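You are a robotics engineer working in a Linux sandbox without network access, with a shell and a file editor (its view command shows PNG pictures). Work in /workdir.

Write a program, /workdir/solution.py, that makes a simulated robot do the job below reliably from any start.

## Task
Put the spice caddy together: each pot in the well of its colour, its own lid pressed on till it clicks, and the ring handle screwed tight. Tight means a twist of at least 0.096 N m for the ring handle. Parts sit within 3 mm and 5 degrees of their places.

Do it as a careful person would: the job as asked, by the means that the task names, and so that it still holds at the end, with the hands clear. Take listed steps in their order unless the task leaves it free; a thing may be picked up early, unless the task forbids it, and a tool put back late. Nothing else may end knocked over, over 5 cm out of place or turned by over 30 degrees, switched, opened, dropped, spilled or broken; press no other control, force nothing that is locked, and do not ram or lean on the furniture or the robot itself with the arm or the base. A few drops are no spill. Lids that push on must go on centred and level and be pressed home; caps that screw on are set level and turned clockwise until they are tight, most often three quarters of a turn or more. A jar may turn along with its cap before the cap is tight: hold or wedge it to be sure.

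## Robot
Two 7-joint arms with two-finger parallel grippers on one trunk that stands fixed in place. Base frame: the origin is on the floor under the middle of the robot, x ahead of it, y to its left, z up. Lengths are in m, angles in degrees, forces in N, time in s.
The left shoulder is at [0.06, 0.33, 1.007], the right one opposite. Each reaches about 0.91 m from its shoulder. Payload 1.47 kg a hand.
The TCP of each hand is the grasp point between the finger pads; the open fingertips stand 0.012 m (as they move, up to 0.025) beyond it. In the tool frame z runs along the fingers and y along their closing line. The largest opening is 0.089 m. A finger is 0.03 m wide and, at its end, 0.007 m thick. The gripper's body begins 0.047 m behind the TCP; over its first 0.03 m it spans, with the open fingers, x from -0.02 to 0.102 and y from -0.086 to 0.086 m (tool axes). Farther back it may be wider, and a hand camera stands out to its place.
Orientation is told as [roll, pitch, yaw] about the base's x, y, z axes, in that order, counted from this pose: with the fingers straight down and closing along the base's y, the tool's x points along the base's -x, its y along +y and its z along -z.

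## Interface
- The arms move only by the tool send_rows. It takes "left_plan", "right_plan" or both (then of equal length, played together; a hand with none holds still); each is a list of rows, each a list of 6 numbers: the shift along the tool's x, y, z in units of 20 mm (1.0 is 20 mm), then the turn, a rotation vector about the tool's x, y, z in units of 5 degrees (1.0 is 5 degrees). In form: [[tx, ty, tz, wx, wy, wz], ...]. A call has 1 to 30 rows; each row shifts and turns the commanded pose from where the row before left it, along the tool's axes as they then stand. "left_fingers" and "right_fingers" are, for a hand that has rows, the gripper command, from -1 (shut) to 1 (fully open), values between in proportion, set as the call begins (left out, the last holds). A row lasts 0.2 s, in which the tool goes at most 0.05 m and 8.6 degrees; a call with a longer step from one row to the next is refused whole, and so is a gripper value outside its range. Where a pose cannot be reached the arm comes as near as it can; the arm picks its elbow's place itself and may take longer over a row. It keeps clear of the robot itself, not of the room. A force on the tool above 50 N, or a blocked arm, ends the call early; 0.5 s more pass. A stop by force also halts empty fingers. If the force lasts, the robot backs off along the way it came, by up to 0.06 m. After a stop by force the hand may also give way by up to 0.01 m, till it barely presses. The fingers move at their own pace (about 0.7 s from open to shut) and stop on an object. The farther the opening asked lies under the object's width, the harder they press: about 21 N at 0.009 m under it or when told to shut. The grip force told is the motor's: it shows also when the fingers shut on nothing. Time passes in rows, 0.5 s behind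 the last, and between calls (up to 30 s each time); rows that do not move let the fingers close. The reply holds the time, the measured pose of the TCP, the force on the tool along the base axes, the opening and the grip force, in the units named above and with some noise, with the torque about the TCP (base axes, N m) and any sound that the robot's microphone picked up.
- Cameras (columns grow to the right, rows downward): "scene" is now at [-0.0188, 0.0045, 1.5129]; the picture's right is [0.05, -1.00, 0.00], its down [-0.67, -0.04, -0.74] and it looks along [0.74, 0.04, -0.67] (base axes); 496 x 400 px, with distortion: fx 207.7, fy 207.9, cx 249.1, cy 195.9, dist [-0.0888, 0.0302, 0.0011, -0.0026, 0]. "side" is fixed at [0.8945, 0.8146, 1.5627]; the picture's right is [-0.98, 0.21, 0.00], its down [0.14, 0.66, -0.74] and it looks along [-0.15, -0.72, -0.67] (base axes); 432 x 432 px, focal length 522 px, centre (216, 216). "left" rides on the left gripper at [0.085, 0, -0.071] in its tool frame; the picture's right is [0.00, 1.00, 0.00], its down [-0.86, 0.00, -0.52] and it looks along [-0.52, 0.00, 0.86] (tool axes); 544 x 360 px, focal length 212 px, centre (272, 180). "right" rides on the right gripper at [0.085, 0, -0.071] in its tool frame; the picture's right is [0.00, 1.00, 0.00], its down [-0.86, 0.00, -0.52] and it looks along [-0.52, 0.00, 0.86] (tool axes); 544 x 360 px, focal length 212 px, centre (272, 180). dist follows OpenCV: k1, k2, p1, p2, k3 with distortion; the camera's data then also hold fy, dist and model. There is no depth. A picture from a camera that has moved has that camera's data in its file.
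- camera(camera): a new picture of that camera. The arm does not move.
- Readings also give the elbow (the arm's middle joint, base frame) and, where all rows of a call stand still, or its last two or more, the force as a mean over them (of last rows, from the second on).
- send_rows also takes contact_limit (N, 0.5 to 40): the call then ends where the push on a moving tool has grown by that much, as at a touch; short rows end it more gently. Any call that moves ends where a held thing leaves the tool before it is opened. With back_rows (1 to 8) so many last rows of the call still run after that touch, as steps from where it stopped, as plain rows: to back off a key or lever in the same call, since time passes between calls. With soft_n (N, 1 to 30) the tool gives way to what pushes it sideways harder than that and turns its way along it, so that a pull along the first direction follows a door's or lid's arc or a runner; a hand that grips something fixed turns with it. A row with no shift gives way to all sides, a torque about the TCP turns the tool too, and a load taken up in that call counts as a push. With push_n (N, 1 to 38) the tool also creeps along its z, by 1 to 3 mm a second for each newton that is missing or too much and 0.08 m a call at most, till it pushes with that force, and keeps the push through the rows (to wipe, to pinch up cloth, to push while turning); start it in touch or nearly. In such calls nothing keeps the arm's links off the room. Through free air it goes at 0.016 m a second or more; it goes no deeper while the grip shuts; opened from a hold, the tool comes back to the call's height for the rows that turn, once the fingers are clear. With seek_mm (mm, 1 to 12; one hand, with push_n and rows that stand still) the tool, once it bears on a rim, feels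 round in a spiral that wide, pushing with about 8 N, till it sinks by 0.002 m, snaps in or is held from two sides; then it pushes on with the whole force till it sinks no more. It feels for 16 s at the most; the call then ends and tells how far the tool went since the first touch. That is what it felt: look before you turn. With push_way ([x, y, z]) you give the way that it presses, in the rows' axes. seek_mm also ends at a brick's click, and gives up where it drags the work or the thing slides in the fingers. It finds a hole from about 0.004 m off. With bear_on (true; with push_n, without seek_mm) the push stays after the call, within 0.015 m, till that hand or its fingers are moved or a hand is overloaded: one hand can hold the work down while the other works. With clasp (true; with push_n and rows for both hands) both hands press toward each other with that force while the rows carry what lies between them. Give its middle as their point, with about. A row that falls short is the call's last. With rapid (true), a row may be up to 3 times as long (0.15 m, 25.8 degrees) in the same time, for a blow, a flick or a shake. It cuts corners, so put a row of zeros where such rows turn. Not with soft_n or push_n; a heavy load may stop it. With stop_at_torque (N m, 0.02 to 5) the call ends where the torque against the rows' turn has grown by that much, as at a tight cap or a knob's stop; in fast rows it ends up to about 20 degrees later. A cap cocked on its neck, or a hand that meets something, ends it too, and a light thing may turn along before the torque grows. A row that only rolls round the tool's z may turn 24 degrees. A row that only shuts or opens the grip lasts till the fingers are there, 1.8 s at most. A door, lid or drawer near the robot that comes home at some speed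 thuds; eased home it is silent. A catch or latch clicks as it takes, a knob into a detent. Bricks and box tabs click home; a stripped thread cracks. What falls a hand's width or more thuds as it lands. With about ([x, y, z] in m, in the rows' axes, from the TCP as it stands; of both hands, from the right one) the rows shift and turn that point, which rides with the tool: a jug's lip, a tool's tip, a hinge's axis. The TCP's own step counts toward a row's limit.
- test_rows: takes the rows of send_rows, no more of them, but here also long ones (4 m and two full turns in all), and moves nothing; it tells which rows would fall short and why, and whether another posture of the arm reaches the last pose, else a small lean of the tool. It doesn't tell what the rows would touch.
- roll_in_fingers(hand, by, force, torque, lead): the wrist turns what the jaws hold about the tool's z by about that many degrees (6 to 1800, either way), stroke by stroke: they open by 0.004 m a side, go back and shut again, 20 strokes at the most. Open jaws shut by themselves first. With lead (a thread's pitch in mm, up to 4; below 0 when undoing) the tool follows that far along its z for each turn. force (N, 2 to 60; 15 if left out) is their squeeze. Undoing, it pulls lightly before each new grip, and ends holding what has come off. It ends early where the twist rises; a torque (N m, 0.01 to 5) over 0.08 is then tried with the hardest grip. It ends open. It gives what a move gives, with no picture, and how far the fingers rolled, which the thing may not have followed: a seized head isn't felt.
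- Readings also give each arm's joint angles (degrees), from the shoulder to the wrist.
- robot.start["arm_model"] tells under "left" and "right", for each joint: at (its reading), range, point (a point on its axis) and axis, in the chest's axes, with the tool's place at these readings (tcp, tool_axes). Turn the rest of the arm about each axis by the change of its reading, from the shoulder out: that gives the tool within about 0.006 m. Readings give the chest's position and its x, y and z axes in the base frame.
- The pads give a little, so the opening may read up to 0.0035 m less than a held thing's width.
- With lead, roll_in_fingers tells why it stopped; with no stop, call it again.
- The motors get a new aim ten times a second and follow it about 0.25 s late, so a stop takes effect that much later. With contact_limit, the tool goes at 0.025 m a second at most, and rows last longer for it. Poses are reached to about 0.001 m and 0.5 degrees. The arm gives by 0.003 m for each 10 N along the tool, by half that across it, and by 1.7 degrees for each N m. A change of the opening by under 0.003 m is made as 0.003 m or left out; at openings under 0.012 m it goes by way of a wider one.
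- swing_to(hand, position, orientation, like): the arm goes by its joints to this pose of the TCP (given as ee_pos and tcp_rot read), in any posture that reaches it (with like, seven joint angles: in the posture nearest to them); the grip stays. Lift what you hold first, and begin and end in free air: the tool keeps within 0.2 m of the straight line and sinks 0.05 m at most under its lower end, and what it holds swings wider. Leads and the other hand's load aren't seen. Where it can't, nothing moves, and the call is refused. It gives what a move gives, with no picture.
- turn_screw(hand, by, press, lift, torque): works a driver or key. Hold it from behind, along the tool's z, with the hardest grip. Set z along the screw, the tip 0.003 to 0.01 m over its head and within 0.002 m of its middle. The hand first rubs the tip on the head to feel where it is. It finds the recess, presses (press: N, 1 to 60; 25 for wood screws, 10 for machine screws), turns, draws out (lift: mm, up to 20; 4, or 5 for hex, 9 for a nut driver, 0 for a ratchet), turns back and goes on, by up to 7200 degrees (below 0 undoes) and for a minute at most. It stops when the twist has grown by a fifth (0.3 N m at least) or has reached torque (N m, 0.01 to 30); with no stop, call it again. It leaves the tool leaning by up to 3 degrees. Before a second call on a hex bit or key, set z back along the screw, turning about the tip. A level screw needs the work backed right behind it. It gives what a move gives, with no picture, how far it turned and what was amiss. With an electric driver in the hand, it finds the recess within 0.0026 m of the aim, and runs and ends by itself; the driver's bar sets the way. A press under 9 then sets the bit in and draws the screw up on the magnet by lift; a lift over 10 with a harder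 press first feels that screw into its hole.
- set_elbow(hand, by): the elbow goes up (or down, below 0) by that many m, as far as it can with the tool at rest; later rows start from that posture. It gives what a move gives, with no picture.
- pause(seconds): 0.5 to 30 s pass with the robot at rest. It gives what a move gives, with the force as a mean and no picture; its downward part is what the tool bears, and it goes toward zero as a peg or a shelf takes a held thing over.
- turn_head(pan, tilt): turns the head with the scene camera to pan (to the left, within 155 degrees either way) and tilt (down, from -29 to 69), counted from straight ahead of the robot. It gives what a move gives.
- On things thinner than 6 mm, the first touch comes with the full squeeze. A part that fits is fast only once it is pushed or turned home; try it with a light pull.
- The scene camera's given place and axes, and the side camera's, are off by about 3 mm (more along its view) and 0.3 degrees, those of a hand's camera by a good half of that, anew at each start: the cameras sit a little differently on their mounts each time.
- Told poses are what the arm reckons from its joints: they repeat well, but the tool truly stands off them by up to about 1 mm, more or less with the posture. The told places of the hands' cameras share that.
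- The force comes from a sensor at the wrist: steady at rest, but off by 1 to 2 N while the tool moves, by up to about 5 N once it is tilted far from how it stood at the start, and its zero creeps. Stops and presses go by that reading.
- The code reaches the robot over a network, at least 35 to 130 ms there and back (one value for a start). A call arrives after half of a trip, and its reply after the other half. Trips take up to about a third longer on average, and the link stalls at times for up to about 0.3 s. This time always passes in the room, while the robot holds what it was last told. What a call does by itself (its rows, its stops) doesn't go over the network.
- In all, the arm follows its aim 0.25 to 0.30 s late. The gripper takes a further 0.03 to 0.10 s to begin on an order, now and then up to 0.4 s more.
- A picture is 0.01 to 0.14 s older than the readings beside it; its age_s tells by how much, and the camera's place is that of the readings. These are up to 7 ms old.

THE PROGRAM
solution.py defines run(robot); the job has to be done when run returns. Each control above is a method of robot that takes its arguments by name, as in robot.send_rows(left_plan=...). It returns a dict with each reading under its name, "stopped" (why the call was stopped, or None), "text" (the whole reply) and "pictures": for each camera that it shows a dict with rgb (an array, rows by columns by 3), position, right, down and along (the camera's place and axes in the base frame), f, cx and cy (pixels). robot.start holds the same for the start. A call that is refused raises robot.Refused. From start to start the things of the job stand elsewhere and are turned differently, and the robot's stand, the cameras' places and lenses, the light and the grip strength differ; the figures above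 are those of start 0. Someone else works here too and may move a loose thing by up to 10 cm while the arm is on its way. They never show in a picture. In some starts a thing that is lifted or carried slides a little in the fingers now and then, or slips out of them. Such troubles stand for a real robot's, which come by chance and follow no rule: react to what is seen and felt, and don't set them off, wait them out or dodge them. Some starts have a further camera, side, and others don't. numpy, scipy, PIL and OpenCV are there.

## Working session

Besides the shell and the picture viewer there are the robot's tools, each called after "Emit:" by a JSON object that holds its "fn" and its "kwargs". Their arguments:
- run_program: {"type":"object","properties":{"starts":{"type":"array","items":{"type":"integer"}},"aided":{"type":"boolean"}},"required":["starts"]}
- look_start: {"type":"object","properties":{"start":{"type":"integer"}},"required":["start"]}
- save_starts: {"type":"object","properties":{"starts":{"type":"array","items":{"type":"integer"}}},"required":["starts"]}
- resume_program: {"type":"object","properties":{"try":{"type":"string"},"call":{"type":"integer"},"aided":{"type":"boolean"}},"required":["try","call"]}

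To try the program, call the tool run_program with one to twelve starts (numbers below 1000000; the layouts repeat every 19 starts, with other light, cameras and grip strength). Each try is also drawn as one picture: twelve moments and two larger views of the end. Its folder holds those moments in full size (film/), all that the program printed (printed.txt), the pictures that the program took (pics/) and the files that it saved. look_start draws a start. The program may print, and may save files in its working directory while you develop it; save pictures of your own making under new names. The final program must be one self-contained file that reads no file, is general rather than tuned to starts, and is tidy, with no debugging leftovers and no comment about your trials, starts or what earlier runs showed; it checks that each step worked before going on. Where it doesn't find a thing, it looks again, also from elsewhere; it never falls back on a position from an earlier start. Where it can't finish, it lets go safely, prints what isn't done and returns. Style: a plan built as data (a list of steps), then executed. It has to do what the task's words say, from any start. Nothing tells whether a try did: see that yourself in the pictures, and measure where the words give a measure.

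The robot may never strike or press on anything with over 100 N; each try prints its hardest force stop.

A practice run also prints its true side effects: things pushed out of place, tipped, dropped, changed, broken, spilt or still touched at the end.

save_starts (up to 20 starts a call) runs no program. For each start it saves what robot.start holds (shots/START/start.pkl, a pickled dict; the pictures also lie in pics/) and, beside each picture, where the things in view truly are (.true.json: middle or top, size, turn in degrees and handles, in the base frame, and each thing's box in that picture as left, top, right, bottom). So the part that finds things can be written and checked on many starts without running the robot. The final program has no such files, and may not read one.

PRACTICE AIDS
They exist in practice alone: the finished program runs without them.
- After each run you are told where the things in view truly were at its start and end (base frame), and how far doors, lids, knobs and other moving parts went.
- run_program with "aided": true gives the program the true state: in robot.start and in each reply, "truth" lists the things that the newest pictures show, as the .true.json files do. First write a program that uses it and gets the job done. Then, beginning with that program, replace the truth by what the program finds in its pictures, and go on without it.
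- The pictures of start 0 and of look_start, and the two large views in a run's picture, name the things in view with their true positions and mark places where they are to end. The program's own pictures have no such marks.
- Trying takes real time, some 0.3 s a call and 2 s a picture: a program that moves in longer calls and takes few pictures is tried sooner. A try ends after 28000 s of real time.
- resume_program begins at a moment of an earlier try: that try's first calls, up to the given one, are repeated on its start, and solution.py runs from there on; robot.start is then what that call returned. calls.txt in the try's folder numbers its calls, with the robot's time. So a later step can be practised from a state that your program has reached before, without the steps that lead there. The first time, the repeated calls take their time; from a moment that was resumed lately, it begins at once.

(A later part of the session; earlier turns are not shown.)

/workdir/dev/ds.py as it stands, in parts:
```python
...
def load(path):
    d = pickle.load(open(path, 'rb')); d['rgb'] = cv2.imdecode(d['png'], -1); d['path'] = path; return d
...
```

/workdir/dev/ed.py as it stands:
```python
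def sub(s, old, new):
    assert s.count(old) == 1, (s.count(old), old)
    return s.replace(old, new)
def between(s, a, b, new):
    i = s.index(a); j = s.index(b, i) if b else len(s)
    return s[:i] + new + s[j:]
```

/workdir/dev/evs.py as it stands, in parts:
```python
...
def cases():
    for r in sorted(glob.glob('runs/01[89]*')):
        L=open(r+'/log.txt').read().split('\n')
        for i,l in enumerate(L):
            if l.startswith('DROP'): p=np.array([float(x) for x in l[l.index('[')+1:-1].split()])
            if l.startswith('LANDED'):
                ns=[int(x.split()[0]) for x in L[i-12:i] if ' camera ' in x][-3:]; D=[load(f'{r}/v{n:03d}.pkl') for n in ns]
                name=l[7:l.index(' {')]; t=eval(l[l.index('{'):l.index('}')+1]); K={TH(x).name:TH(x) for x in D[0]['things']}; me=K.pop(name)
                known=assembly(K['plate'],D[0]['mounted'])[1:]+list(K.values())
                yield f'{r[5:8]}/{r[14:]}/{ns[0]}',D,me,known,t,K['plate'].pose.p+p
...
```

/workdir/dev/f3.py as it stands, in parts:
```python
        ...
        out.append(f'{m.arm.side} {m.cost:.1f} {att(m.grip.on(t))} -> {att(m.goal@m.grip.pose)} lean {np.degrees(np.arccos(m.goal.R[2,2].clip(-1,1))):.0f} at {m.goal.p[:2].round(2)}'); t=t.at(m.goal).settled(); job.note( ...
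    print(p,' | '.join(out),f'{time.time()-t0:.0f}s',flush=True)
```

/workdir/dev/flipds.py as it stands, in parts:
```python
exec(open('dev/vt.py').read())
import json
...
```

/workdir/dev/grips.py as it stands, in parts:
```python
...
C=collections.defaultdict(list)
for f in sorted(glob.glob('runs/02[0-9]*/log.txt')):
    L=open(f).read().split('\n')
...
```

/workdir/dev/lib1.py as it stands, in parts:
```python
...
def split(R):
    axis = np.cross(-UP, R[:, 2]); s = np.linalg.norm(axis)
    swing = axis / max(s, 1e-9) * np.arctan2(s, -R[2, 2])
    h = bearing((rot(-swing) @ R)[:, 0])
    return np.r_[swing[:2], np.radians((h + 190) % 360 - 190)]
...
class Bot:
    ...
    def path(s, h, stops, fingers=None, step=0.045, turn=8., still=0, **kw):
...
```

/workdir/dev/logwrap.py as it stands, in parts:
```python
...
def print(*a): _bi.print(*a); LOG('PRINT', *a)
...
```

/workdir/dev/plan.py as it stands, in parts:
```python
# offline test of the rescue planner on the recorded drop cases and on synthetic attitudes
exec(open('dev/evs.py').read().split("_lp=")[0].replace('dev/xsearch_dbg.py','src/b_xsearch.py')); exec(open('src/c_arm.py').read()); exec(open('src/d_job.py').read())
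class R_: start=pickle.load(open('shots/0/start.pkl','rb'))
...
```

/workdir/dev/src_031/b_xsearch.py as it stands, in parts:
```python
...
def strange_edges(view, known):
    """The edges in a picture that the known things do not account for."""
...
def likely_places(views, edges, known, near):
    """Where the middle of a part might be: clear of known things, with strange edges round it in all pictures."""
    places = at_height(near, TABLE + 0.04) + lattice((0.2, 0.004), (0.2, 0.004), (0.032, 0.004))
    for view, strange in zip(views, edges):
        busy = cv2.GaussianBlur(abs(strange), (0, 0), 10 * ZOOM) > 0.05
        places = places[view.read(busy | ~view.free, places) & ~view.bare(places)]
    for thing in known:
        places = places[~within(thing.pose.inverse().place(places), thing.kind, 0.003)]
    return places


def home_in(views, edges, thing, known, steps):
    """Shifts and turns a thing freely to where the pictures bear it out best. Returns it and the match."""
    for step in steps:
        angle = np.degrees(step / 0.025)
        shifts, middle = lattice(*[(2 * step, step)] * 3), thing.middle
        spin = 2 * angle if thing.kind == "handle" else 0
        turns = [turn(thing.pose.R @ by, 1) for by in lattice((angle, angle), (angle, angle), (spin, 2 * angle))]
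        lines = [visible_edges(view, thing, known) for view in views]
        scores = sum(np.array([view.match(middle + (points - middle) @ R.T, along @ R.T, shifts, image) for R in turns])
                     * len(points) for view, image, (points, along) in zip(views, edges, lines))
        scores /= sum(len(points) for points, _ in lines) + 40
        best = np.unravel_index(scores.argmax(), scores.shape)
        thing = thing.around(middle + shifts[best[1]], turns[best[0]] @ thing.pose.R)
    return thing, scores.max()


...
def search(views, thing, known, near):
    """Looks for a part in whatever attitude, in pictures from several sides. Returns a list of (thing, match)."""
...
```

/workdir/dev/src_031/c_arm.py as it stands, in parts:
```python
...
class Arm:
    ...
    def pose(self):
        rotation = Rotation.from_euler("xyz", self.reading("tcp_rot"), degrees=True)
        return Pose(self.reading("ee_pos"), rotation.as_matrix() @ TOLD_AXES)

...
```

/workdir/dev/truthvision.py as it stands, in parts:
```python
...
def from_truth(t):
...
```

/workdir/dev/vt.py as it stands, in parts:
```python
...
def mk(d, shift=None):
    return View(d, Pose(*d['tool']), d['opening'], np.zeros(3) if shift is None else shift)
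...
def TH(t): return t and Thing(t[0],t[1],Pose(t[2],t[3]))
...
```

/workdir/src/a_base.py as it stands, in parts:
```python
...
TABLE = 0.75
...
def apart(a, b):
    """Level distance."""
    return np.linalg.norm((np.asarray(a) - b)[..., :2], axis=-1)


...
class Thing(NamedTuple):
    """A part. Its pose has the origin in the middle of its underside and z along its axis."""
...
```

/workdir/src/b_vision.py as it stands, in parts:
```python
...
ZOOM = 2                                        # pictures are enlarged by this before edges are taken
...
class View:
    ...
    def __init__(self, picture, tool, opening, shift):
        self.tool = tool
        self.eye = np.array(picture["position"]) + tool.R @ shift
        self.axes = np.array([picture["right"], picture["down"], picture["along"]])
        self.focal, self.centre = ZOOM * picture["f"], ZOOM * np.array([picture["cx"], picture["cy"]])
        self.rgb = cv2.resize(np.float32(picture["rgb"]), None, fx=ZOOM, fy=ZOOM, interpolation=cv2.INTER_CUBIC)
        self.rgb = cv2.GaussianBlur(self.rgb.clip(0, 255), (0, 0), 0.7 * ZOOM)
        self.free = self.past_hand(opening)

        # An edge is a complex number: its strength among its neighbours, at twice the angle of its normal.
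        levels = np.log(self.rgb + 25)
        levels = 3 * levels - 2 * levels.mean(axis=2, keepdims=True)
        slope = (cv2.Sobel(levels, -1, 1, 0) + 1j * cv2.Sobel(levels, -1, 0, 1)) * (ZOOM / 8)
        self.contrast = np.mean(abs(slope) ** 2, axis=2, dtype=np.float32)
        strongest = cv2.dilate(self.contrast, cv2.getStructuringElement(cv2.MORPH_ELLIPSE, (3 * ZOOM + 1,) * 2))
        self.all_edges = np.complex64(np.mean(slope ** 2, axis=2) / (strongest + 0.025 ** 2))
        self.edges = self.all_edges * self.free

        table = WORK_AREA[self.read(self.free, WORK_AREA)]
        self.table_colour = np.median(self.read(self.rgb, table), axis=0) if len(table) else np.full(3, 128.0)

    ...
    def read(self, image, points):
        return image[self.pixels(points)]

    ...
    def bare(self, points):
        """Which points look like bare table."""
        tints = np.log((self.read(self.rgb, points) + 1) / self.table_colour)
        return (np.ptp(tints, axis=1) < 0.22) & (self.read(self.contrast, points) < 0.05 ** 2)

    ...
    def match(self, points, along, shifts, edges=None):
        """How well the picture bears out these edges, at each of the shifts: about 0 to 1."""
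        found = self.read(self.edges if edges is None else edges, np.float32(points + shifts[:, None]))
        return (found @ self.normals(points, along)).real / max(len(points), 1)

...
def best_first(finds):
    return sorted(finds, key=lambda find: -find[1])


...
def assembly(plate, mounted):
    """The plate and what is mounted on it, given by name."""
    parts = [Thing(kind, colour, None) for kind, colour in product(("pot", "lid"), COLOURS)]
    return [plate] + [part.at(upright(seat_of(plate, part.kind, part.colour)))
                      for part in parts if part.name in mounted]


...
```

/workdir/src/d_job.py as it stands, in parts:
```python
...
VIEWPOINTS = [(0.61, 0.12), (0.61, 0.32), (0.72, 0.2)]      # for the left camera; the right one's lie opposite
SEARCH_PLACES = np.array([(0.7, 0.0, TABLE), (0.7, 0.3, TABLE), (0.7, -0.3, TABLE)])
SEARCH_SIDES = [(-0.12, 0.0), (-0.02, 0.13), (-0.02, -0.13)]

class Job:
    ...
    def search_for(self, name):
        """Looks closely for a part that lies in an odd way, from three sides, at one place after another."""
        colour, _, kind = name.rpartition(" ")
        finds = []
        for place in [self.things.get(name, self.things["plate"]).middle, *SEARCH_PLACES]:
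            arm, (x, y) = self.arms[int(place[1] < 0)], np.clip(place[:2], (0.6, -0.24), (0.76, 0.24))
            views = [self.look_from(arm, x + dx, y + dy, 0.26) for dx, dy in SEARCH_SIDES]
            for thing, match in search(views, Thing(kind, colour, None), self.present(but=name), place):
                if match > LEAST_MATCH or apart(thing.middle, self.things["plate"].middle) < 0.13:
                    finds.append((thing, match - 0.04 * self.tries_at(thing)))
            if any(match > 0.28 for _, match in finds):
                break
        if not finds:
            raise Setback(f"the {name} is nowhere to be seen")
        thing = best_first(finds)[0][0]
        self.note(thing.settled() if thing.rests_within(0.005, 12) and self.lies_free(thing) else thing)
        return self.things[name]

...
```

View /workdir/dev/m.png

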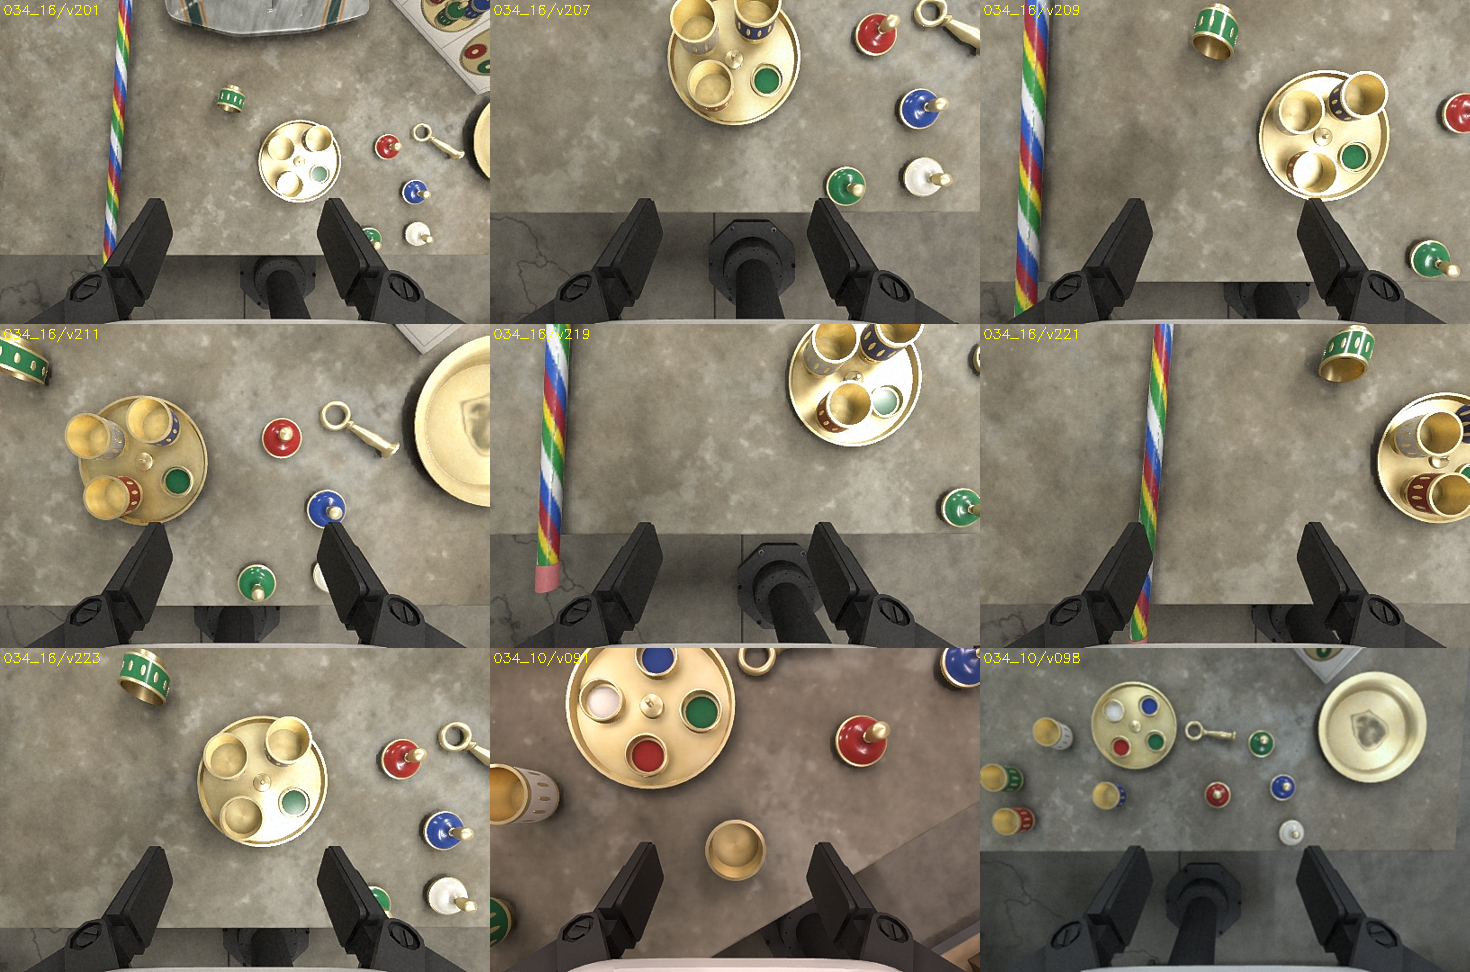

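```bash
cd /workdir && python3 - <<'E'
exec(open('dev/ed.py').read())
p='src/b_xsearch.py'; s=open(p).read()
s=sub(s,'''    """Where the middle of a part might be: clear of known things, with strange edges round it in all pictures."""
''','''    """Where a part's middle might be: clear of known things, with strange edges round it wherever it is in view."""
''')
s=sub(s,'''    for view, strange in zip(views, edges):
        busy = cv2.GaussianBlur(abs(strange), (0, 0), 10 * ZOOM) > 0.05
        places = places[view.read(busy | ~view.free, places) & ~view.bare(places)]
''','''    places = places[sum(view.read(view.free, places).astype(int) for view in views) >= 2]
    for view, strange in zip(views, edges):
        busy = cv2.GaussianBlur(abs(strange), (0, 0), 10 * ZOOM) > 0.05
        places = places[~view.read(view.free, places) | view.read(busy, places) & ~view.bare(places)]
''')
open(p,'w').write(s)
p='src/d_job.py'; s=open(p).read()
s=sub(s,'''SEARCH_PLACES = np.array([(0.7, 0.0, TABLE), (0.7, 0.3, TABLE), (0.7, -0.3, TABLE)])
''','''SEARCH_PLACES = [np.array([x, y, TABLE]) for x, y in product((0.62, 0.78), (-0.28, 0.0, 0.28))]
''')
s=sub(s,'''        finds = []
        for place in [self.things.get(name, self.things["plate"]).middle, *SEARCH_PLACES]:
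''','''        last, finds = self.things.get(name, self.things["plate"]).middle, []
        for place in [last, *sorted(SEARCH_PLACES, key=lambda place: apart(place, last))]:
''')
open(p,'w').write(s)
E
sh dev/mk; cat > dev/f4.py <<'E'
exec(open('dev/vt.py').read()); exec(open('src/b_xsearch.py').read()); cv2.setNumThreads(1)
import re
new=likely_places; exec(open('dev/src_031/b_xsearch.py').read().split('def home_in')[0]); old=likely_places
def cases(pat):
    for r in sorted(glob.glob('runs/'+pat)):
        if not os.path.exists(r+'/log.txt'): continue
        L=open(r+'/log.txt').read().split('\n'); name=None
        for i,l in enumerate(L):
            m=re.match(r'===== .*the (\w+ (pot|lid)|ring handle)',l)
            if m: name=m[1].replace('ring ','')
            if 'V finds' in l:
                ns=[int(x.split()[0]) for x in L[max(0,i-14):i] if ' camera ' in x][-3:]
                yield r,ns,name,l
for k,(r,ns,name,l) in enumerate(cases(sys.argv[1])):
    if not eval(sys.argv[2]): continue
    D=[load(f'{r}/v{n:03d}.pkl') for n in ns]; K={TH(x).name:TH(x) for x in D[0]['things']}; K.pop(name,None)
    known=assembly(K['plate'],D[0]['mounted'])[1:]+list(K.values()); V=[mk(d,d['shift']) for d in D]
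    T=[x for d in D for x in d['truth'] if from_truth(x) and from_truth(x).name==name]; c=np.array(T[0]['centre']) if T else np.zeros(3)
    near=np.mean([d['position'] for d in D],axis=0)+[.053,0,0]; E=[strange_edges(v,known) for v in V]
    colour,_,kind=name.rpartition(' '); likely_places=new; t0=time.time(); F=best_first(search(V,Thing(kind,colour,None),known,near))
    print(k,r[5:],ns[0],name,'true',c,T and T[0]['tilt'],'places',len(old(V,E,known,near)),'->',len(new(V,E,known,near)),'| was',l.split('finds')[1][:30],'| now',[(round(float(m),2),int(np.linalg.norm(t.middle-c)*1e3),int(np.degrees(np.arccos(t.pose.R[2,2].clip(-1,1))))) for t,m in F[:2]],f'{time.time()-t0:.0f}s',flush=True)
E
(timeout 570 python3 dev/f4.py '034_start16' 'k<4' > dev/o0 2>&1 &) ; timeout 570 python3 dev/f4.py '034_start[14]' 'True' > dev/o1 2>&1; sleep 60; cat dev/o0 dev/o1
```

```text
0 034_start16 207 green pot true [0. 0. 0.] [] places 7755 -> 9279 | was  [] | now [(0.43, 1153, 89), (0.43, 1153, 89)] 93s
1 034_start16 213 green pot true [0. 0. 0.] [] places 8418 -> 8944 | was  [] | now [] 82s
2 034_start16 219 green pot true [0. 0. 0.] [] places 5419 -> 7206 | was  [] | now [(0.44, 1153, 88), (0.44, 1153, 88)] 86s
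3 034_start16 226 green pot true [0. 0. 0.] [] places 3540 -> 5674 | was  [] | now [] 29s
0 034_start1 102 white pot true [0.681 0.011 0.778] 17 places 6652 -> 7061 | was  [(0.54, [682, 12, 780]), (0.5 | now [(0.54, 2, 17), (0.54, 2, 17)] 88s
1 034_start1 138 white pot true [0.682 0.009 0.777] 14 places 4877 -> 5719 | was  [(0.49, [682, 8, 777]), (0.48 | now [(0.48, 1, 13), (0.48, 1, 13)] 71s
2 034_start4 118 red pot true [0. 0. 0.] [] places 8334 -> 6754 | was  [(0.55, [620, 231, 769]), (0. | now [(0.55, 1014, 178), (0.55, 1014, 178)] 99s
```

```bash
cd /workdir && python3 - <<'E'
s=open('dev/f4.py').read()
s=s.replace("if from_truth(x) and from_truth(x).name==name]","if x['name']==('ring handle' if name=='handle' else name.replace(' pot',' spice pot').replace(' lid',' pot lid'))]")
open('dev/f4.py','w').write(s)
E
grep -c 'V finds' runs/02[0-9]*/log.txt | grep -v ':0' | tr '\n' ' '
(OMP_NUM_THREADS=1 timeout 1500 python3 dev/f4.py '02[2-9]*' 'k%2==0' > dev/o0 2>&1 &) ; OMP_NUM_THREADS=1 timeout 1500 python3 dev/f4.py '02[2-9]*' 'k%2==1' > dev/o1 2>&1; sleep 45; sort -n dev/o0 dev/o1
```

```text
runs/020_start12/log.txt:16 runs/023_start12/log.txt:3 runs/023_start3/log.txt:2 runs/023_start5/log.txt:1 runs/024_start13/log.txt:12 runs/025_start16/log.txt:60 runs/026_start16/log.txt:1 runs/027_start14/log.txt:3 runs/027_start9/log.txt:1 runs/028_start14/log.txt:1 runs/028_start43/log.txt:1 runs/028_start44/log.txt:1 runs/028_start46/log.txt:1 runs/028_start50/log.txt:1 runs/029_start12/log.txt:1 runs/029_start3/log.txt:1                                                                                             ^^^^^^^^^^^^
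    T=[x for d in D for x in d['truth'] if x['name']==('ring handle' if name=='handle' else name.replace(' pot',' spice pot').replace(' lid',' pot lid'))]; c=np.array(T[0]['centre']) if T else np.zeros(3)
  File "/workdir/dev/f4.py", line 18, in <module>
0 023_start12 228 handle true [ 0.656 -0.194  0.762] 89 places 6217 -> 6562 | was  [(0.45, [655, -197, 763]), (0 | now [(0.46, 2, 90), (0.46, 2, 89)] 82s
AttributeError: 'NoneType' object has no attribute 'replace'
Traceback (most recent call last):
1 023_start12 287 handle true [ 0.683 -0.072  0.815] 0 places 7035 -> 7380 | was  [(0.27, [683, -72, 813]), (0. | now [(0.27, 1, 0), (0.26, 1, 0)] 70s
2 023_start12 294 handle true [ 0.683 -0.072  0.815] 0 places 5833 -> 6287 | was  [(0.31, [682, -71, 813]), (0. | now [(0.3, 2, 0), (0.3, 2, 0)] 67s
3 023_start3 120 green pot true [0.648 0.064 0.781] 66 places 9161 -> 10596 | was  [(0.41, [648, 64, 780]), (0.4 | now [(0.4, 1, 65), (0.4, 1, 65)] 29s
5 023_start5 146 green pot true [0.65  0.001 0.78 ] 0 places 10266 -> 10828 | was  [(0.51, [650, 1, 781]), (0.51 | now [(0.52, 0, 1), (0.51, 1, 1)] 28s
```

```bash
cd /workdir && pkill -f f4.py; python3 - <<'E'
s=open('dev/f4.py').read()
s=s.replace("if 'V finds' in l:","if 'V finds' in l and name:").replace("for r in sorted(glob.glob('runs/'+pat)):","for r in sorted(x for p in pat.split() for x in glob.glob('runs/'+p)):")
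open('dev/f4.py','w').write(s)
E
sort -n dev/o0 dev/o1 | grep start | tail -n +6
(OMP_NUM_THREADS=1 timeout 560 python3 dev/f4.py '02[6-9]*' 'k%2==0' > dev/o0 2>&1 &) ; OMP_NUM_THREADS=1 timeout 560 python3 dev/f4.py '02[6-9]*' 'k%2==1' > dev/o1 2>&1; while pgrep -f f4.py >/dev/null; do sleep 3; done; sort -n dev/o0 dev/o1
```

```text
5 023_start5 146 green pot true [0.65  0.001 0.78 ] 0 places 10266 -> 10828 | was  [(0.51, [650, 1, 781]), (0.51 | now [(0.52, 0, 1), (0.51, 1, 1)] 28s
0 026_start16 29 handle true [0.627 0.08  0.766] 90 places 6079 -> 5985 | was  [(0.36, [627, 80, 764]), (0.3 | now [(0.35, 1, 86), (0.33, 2, 91)] 84s
1 027_start14 58 white pot true [0.695 0.315 0.77 ] 0 places 6882 -> 7453 | was  [(0.62, [694, 315, 770]), (0. | now [(0.61, 0, 0), (0.61, 0, 0)] 39s
2 027_start14 376 handle true [ 0.637 -0.018  0.802] 0 places 8313 -> 6858 | was  [(0.49, [637, -18, 801]), (0. | now [(0.49, 1, 0), (0.49, 1, 0)] 87s
3 027_start14 402 handle true [ 0.636 -0.021  0.802] 0 places 8771 -> 6781 | was  [(0.49, [636, -20, 801]), (0. | now [(0.5, 1, 0), (0.5, 1, 0)] 93s
4 027_start9 41 blue pot true [ 0.672 -0.058  0.778] 18 places 6838 -> 7677 | was  [(0.49, [671, -58, 778]), (0. | now [(0.48, 1, 17), (0.48, 1, 17)] 31s
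5 028_start14 59 white pot true [0.719 0.258 0.771] 3 places 7213 -> 7970 | was  [(0.53, [719, 259, 770]), (0. | now [(0.54, 0, 2), (0.53, 0, 2)] 42s
6 028_start43 156 red lid true [0.643 0.042 0.786] 31 places 9364 -> 9954 | was  [(0.47, [642, 42, 786]), (0.4 | now [(0.46, 1, 32), (0.46, 1, 31)] 29s
7 028_start44 108 blue lid true [ 0.758 -0.207  0.769] 0 places 8426 -> 10373 | was  [(0.56, [758, -208, 770]), (0 | now [(0.57, 0, 1), (0.57, 0, 1)] 36s
8 028_start46 105 red pot true [0.602 0.262 0.775] 89 places 5940 -> 8533 | was  [(0.44, [602, 262, 776]), (0. | now [(0.48, 0, 88), (0.47, 0, 88)] 27s
9 028_start50 174 handle true [ 0.656 -0.194  0.762] 89 places 5470 -> 6681 | was  [(0.47, [655, -194, 762]), (0 | now [(0.47, 1, 89), (0.47, 1, 89)] 92s
10 029_start12 169 handle true [ 0.656 -0.194  0.762] 89 places 6214 -> 6577 | was  [(0.46, [655, -196, 762]), (0 | now [(0.46, 2, 90), (0.46, 2, 91)] 104s
11 029_start3 195 handle true [ 0.774 -0.13   0.757] 95 places 7671 -> 8227 | was  [(0.47, [774, -131, 756]), (0 | now [(0.46, 1, 95), (0.46, 1, 94)] 94s
```

```bash
cd /workdir && sed -n '276,302p' runs/034_start1/log.txt | cut -c1-210; echo; sed -n '140,160p' runs/034_start4/log.txt | cut -c1-230
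```

```text
203 glide<pick<take r t=473.1 [613.8, 88.9, 826.7] [0.2, 56.0, -134.8] F [0.1, -0.6, -0.8] Mz 0.07 o 0.0657 J [42, 39, -4, 96, 148, 12, -150] {'fingers': 0.48}  
204 lower<pick<take r t=475.7 [613.9, 88.2, 782.9] [0.2, 56.0, -134.9] F [0.5, -0.4, -0.4] Mz 0.1 o 0.0657 J [47, 44, -10, 96, 151, 18, -149] {'contact_limit': 8}  
205 camera right sight<pick<take 
   V refine red pot  m=0.48 err [-0.0, 1.3, 0.3] tilt 89
206 fingers<pick<take r t=477.7 [614.0, 88.3, 782.6] [0.1, 56.1, -134.9] F [0.3, -0.1, -0.1] Mz 0.05 o 0.0504 J [47, 44, -10, 96, 151, 18, -149] {'fingers': -1.0}  
207 glide<pick<take r t=479.0 [613.5, 88.5, 812.4] [0.1, 56.0, -134.9] F [0.4, -0.3, -2.1] Mz 0.08 o 0.0504 J [46, 40, -9, 96, 147, 15, -146]   
208 glide<travel<set_down r t=484.8 [619.5, 103.2, 817.7] [0.3, -34.0, -30.3] F [1.9, 0.0, -2.5] Mz -0.05 o 0.0504 J [77, 65, -52, 71, 16, 50, -108]   
209 lower<set_down<take r t=487.5 [619.8, 104.1, 789.8] [0.3, -34.1, -30.0] F [2.3, -0.5, 2.8] Mz -0.01 o 0.0504 J [76, 68, -50, 71, 16, 48, -106] {'contact_limit': 6}  
210 fingers<let_go<set_down r t=489.3 [619.8, 104.1, 789.8] [0.3, -34.1, -30.0] F [1.9, -0.4, 0.2] Mz -0.02 o 0.0628 J [76, 68, -50, 71, 15, 48, -106] {'fingers': 0.4}  
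211 glide<rise<let_go r t=490.5 [619.3, 103.3, 856.4] [-0.2, -34.0, -29.6] F [2.1, -0.6, -0.6] Mz -0.02 o 0.0628 J [77, 61, -51, 70, 12, 54, -108]   
   PICK red pot left cost 0.7 w=0.05 spin 0.0 tilt 31 roll 0 head -15 -> tilt 31 roll 0 head -30 lean 0 at [ 0.646 -0.018  0.754]
212 glide<park<travel r t=495.9 [471.1, -439.9, 1071.1] [0.0, 31.1, -179.9] F [1.4, -0.4, 0.2] Mz 0.05 o 0.0628 J [118, 40, -146, 138, 45, 55, -50]   
213 glide<rise<unfold r t=496.8 [470.4, -439.7, 1080.8] [0.0, 31.1, -179.8] F [1.2, 0.0, 0.0] Mz 0.02 o 0.0888 J [118, 40, -147, 137, 44, 57, -49] {'fingers': 1.0}  
214 unfold<park<travel r t=500.3 [470.1, -439.3, 1069.8] [-0.2, 31.0, 179.9] F [1.4, -0.5, 0.1] Mz 0.06 o 0.0888 J [-7, -33, -10, 141, 5, 42, -20]   
215 glide<travel<pick l t=503.5 [624.0, 100.8, 846.8] [0.0, 30.7, 164.9] F [0.2, 0.0, 0.7] Mz 0.01 o 0.0888 J [15, 23, 4, 121, -33, 7, 35] {'fingers': 1.0}  
216 camera left sight<pick<take 
   V refine red pot stands m=0.08 NONE
PRINT put the red pot in its well: the red pot is not where it was
217 glide<rise<free_hand l t=504.9 [624.5, 100.8, 927.6] [0.0, 31.2, 165.0] F [0.3, -0.2, 0.6] Mz 0.02 o 0.0888 J [8, 13, 14, 120, -22, 17, 25]   
218 glide<rise<free_hand r t=505.9 [470.0, -440.4, 1069.7] [-0.2, 30.9, 180.0] F [1.1, -0.6, 0.2] Mz 0.07 o 0.0888 J [-7, -33, -10, 141, 5, 42, -20]   
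===== put the red pot in its well
219 glide<travel<look_from l t=508.2 [567.4, 320.5, 1047.5] [0.0, 28.1, -179.9] F [0.4, -0.2, 0.9] Mz 0.02 o 0.0888 J [-5, -14, 6, 129, 2, 37, 0] {'fingers': 1.0}  
220 camera left look_from<survey<find 
   V found {'plate': [678, -56], 'green pot': [787, 221], 'red pot': [682, 82]}
   PICK red pot left cost 0.7 w=0.05 spin 0.0 tilt 31 roll 0 head -15 -> tilt 31 roll 0 head -30 lean 0 at [ 0.646 -0.018  0.754]
221 glide<travel<pick l t=513.3 [680.5, 82.4, 846.6] [-0.2, 31.0, 165.0] F [0.5, -0.1, 0.6] Mz 0.02 o 0.0888 J [15, 31, 6, 107, -28, 12, 30] {'fingers': 1.0}  cpu=2.2
222 camera left sight<pick<take 

100 lower<pick<take l t=198.4 [610.0, 230.8, 781.3] [0.0, 54.9, 179.8] F [-0.8, -0.6, 0.4] Mz 0.08 o 0.0657 J [-124, -50, 136, 139, -2, -49, 40] {'contact_limit': 8}  
101 camera left sight<pick<take 
   V refine red pot  m=0.54 err [0.4, -0.4, 0.0] tilt 180
102 fingers<pick<take l t=200.3 [610.0, 230.8, 781.4] [-0.2, 54.9, 179.6] F [-0.6, -0.8, 0.2] Mz 0.08 o 0.0505 J [-124, -50, 136, 139, -2, -49, 40] {'fingers': -1.0}  
103 glide<pick<take l t=201.7 [610.1, 231.8, 810.4] [-0.1, 54.9, 179.7] F [-0.5, -0.5, -1.7] Mz 0.07 o 0.0505 J [-122, -44, 133, 142, -4, -46, 39]   
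104 glide<travel<set_down l t=205.6 [622.9, 215.9, 814.0] [16.8, -1.4, -153.2] F [0.2, 0.2, -2.5] Mz -0.02 o 0.0505 J [-145, -82, 96, 67, -83, -91, 175]  ['left hand out of reach, approached as far as the arm can: row 12 (row 12: 
PRINT put the red pot in its well: the left arm does not reach that far
105 rest<free_hand<recover l t=206.8 [622.9, 215.7, 814.3] [16.8, -1.3, -153.3] F [-0.1, -0.2, -2.3] Mz 0.01 o 0.0505 J [-145, -82, 96, 67, -83, -91, 175]   
106 lower<put_back<free_hand l t=208.2 [622.6, 214.1, 827.4] [16.9, -1.2, -153.7] F [-0.2, -0.2, -2.3] Mz 0.02 o 0.0505 J [-146, -75, 104, 66, -92, -86, 175] {'contact_limit': 8} ['left hand out of reach, approached as far as the 
107 glide<travel<set_down l t=211.4 [609.6, 231.3, 810.9] [-0.5, 54.8, 179.1] F [-0.5, -0.6, -1.6] Mz 0.08 o 0.0505 J [-103, -88, 97, 136, -33, -61, 103]   
108 lower<set_down<put_back l t=214.2 [609.7, 231.5, 781.4] [-0.5, 54.8, 179.1] F [-0.9, -0.2, -0.5] Mz 0.05 o 0.0505 J [-103, -91, 101, 135, -28, -61, 102] {'contact_limit': 6}  
109 fingers<let_go<set_down l t=215.2 [609.9, 230.6, 780.6] [-0.5, 54.8, 179.1] F [-0.8, -0.3, 0.2] Mz 0.03 o 0.0627 J [-103, -91, 102, 135, -28, -60, 102] {'fingers': 0.4}  
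110 glide<rise<let_go l t=216.3 [609.1, 231.2, 851.0] [-0.5, 54.8, 179.1] F [-0.7, -0.6, 0.0] Mz 0.08 o 0.0627 J [-102, -83, 92, 136, -40, -61, 104]   
111 glide<rise<free_hand l t=217.5 [609.8, 231.7, 931.1] [-0.5, 54.9, 179.1] F [-0.8, -0.3, 0.3] Mz 0.03 o 0.0627 J [-101, -74, 81, 133, -56, -60, 108]   
112 glide<rise<free_hand r t=218.5 [469.6, -440.0, 1070.1] [-0.1, 30.8, 179.9] F [0.2, -0.7, -0.4] Mz 0.08 o 0.0889 J [-7, -33, -10, 141, 4, 42, -19]   
===== put the red pot in its well
113 glide<travel<look_from l t=220.8 [568.2, 119.6, 1047.8] [-0.1, 28.2, -179.8] F [-0.2, 0.0, 0.2] Mz 0.0 o 0.0889 J [-111, -63, 73, 79, -106, -83, 163] {'fingers': 1.0}  
114 camera left look_from<survey<find 
   V found {'plate': [706, 58], 'red pot': [620, 230], 'white lid': [705, -260], 'handle': [750, -148], 'green pot': [825, 273], 'red lid': [632, -133], 'blue lid': [621, -247], 'green lid': [542, -209]}
115 glide<rise<unfold l t=224.8 [568.3, 120.3, 1079.8] [-0.1, 28.2, -179.7] F [-0.4, -0.3, 0.2] Mz 0.03 o 0.0889 J [-115, -61, 72, 71, -107, -87, 166] {'fingers': 1.0}  cpu=2.9
116 unfold<travel<look_from l t=229.6 [470.2, 439.6, 1070.3] [0.2, 31.1, -179.9] F [-0.5, -0.2, 0.0] Mz 0.03 o 0.0889 J [-7, -33, -10, 141, 5, 42, -20]   
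```

View /workdir/runs/031_start407/film.png

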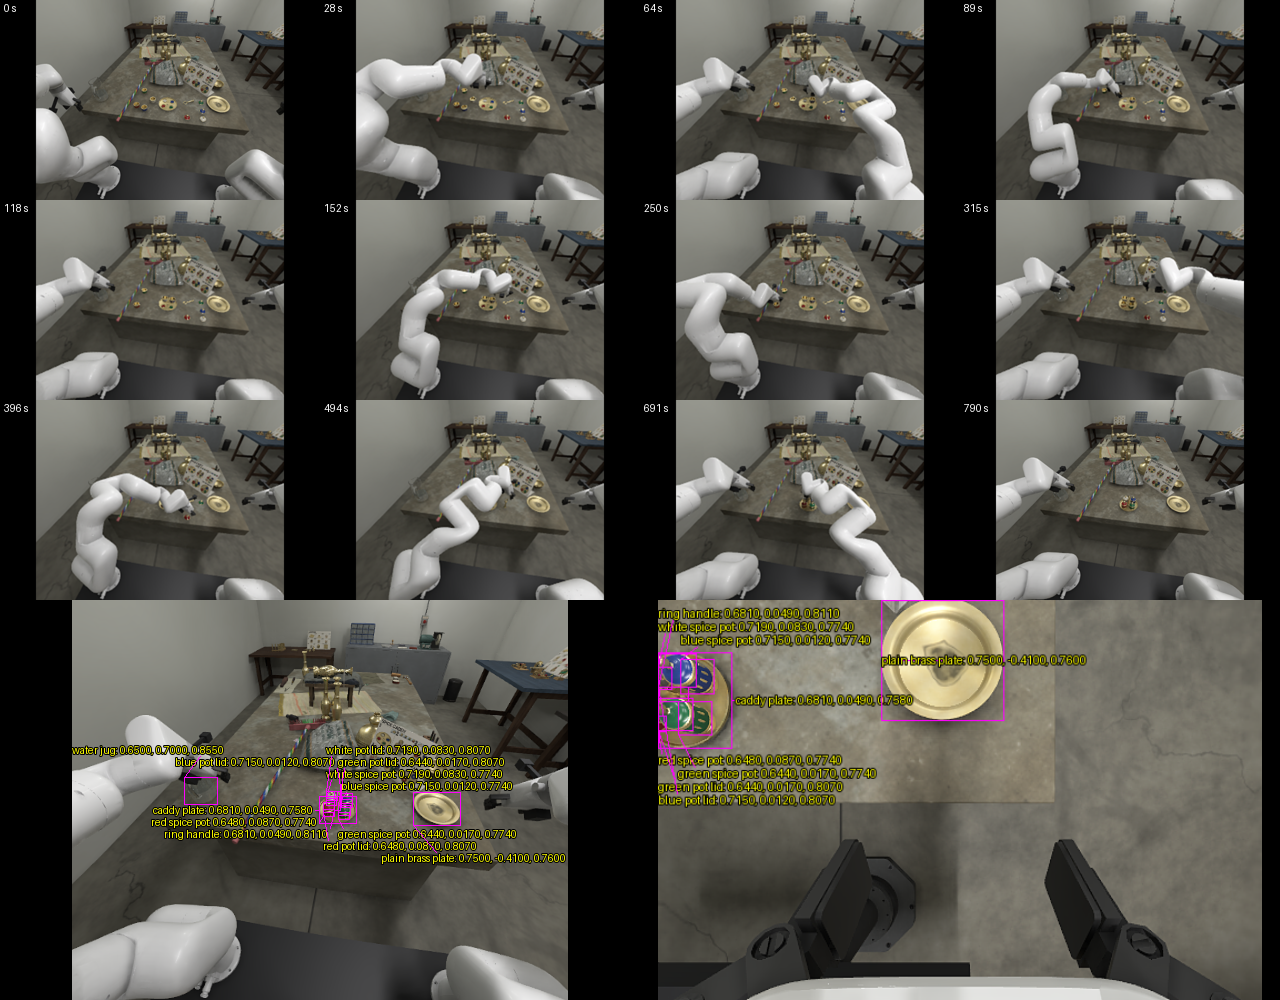

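```bash
cd /workdir && sh dev/mk && awk 'length>120' solution.py; cp solution.py dev/final_v2.py; diff dev/final_v1.py solution.py | grep '^[<>]' | head -90
```

```text
>     def upside_down(self):
>         """Only a pot can rest so."""
>         return self.kind == "pot" and self.pose.R[2, 2] < -0.7
> 
>     @property
>         if self.upside_down:
>             return self.at(lying(at_height(self.middle, TABLE + HEIGHT["pot"]), 0, 90))
<         discs = {"plate": [(0.084, 0.010), (0.012, 0.017)], "pot": [(0.0255, 0.005), (0.0255, 0.040)],
>         discs = {"plate": [(0.084, 0.010), (0.012, 0.017)], "pot": [(0.018, 0.0), (0.0255, 0.005), (0.0255, 0.040)],
>     "pot from below": [(17.5, 0), (25, 9.5), (25, 13), (25, 36), (25.5, 40)],
<     lines = [circle(r, z, 24 + int(r * 900)) for r, z in CIRCLES[thing.kind]]
>     eye = thing.pose.inverse().place(eye)
>     circles = CIRCLES["pot from below" if thing.kind == "pot" and eye[2] < 0 else thing.kind]
>     lines = [circle(r, z, 24 + int(r * 900)) for r, z in circles]
<         eye = thing.pose.inverse().place(eye)
>     found += [fit(view, [old.settled()._replace(colour="")], fixed) for old in known.values() if old.upside_down]
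> def end_for_end(view, pot, others):
>     """The pot with its mouth and foot swapped, if a close picture bears that out clearly better."""
>     swapped = pot.around(pot.middle, pot.pose.R @ turn([1, 0, 0], 180))
>     (_, match), (swapped, rival) = (fit(view, [each], others, reach=0.01) for each in (pot, swapped))
>     return swapped if rival > max(match + 0.1, LEAST_MATCH) else None
> 
> 
<     """Where the middle of a part might be: clear of known things, with strange edges round it in all pictures."""
>     """Where a part's middle might be: clear of known things, with strange edges round it wherever it is in view."""
>     places = places[sum(view.read(view.free, places).astype(int) for view in views) >= 2]
<         places = places[view.read(busy | ~view.free, places) & ~view.bare(places)]
>         places = places[~view.read(view.free, places) | view.read(busy, places) & ~view.bare(places)]
< # Where a fallen part can be pinched: height on its axis, depth between the pads, width, headings, greatest tilt.
< PINCHES = {"pot": [(0.027, 0.010, 0.05, YAWS, 170)],
<            "lid": [(0.031, 0.005, 0.016, YAWS, 34), (0.0065, 0.008, 0.052, YAWS, 170)],
<            "handle": [(RING_MIDDLE, 0.009, RING_WIDTHS[0], (0, 180), 119),
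<                       (RING_MIDDLE, 0.002, RING_WIDTHS[0], (0, 180), 119),
<                       (RING_MIDDLE, 0.006, RING_WIDTHS[1], (90, 270), 119)]}
> # Where a fallen part can be pinched: height on its axis, depth between the pads, width, headings, tilts.
> PINCHES = {"pot": [(0.027, 0.010, 0.05, YAWS, range(-170, 171, 17)),
>                    (0.016, 0.010, 0.05, YAWS, (-136, -125, 125, 136))],
>            "lid": [(0.031, 0.005, 0.016, YAWS, range(-34, 35, 17)),
>                    (0.0065, 0.008, 0.052, YAWS, range(-170, 171, 17))],
>            "handle": [(RING_MIDDLE, 0.009, RING_WIDTHS[0], (0, 180), range(-119, 120, 17)),
>                       (RING_MIDDLE, 0.002, RING_WIDTHS[0], (0, 180), range(-119, 120, 17)),
>                       (RING_MIDDLE, 0.006, RING_WIDTHS[1], (90, 270), range(-119, 120, 17))]}
<     for height, depth, width, headings, most in PINCHES[thing.kind]:
>     for height, depth, width, headings, tilts in PINCHES[thing.kind]:
<         for heading, tilt, spin in product(headings, range(-most, most + 1, 17), spins):
>         for heading, tilt, spin in product(headings, tilts, spins):
< SEARCH_PLACES = np.array([(0.7, 0.0, TABLE), (0.7, 0.3, TABLE), (0.7, -0.3, TABLE)])
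> SEARCH_PLACES = [np.array([x, y, TABLE]) for x, y in product((0.62, 0.78), (-0.28, 0.0, 0.28))]
<         finds = []
<         for place in [self.things.get(name, self.things["plate"]).middle, *SEARCH_PLACES]:
>         last, finds = self.things.get(name, self.things["plate"]).middle, []
>         for place in [last, *sorted(SEARCH_PLACES, key=lambda place: apart(place, last))]:
>         swapped = thing.kind == "pot" and end_for_end(view, thing, others)
>         if swapped:
>             self.note(swapped)
>             raise Setback(f"the {thing.name} is the other way up")
```

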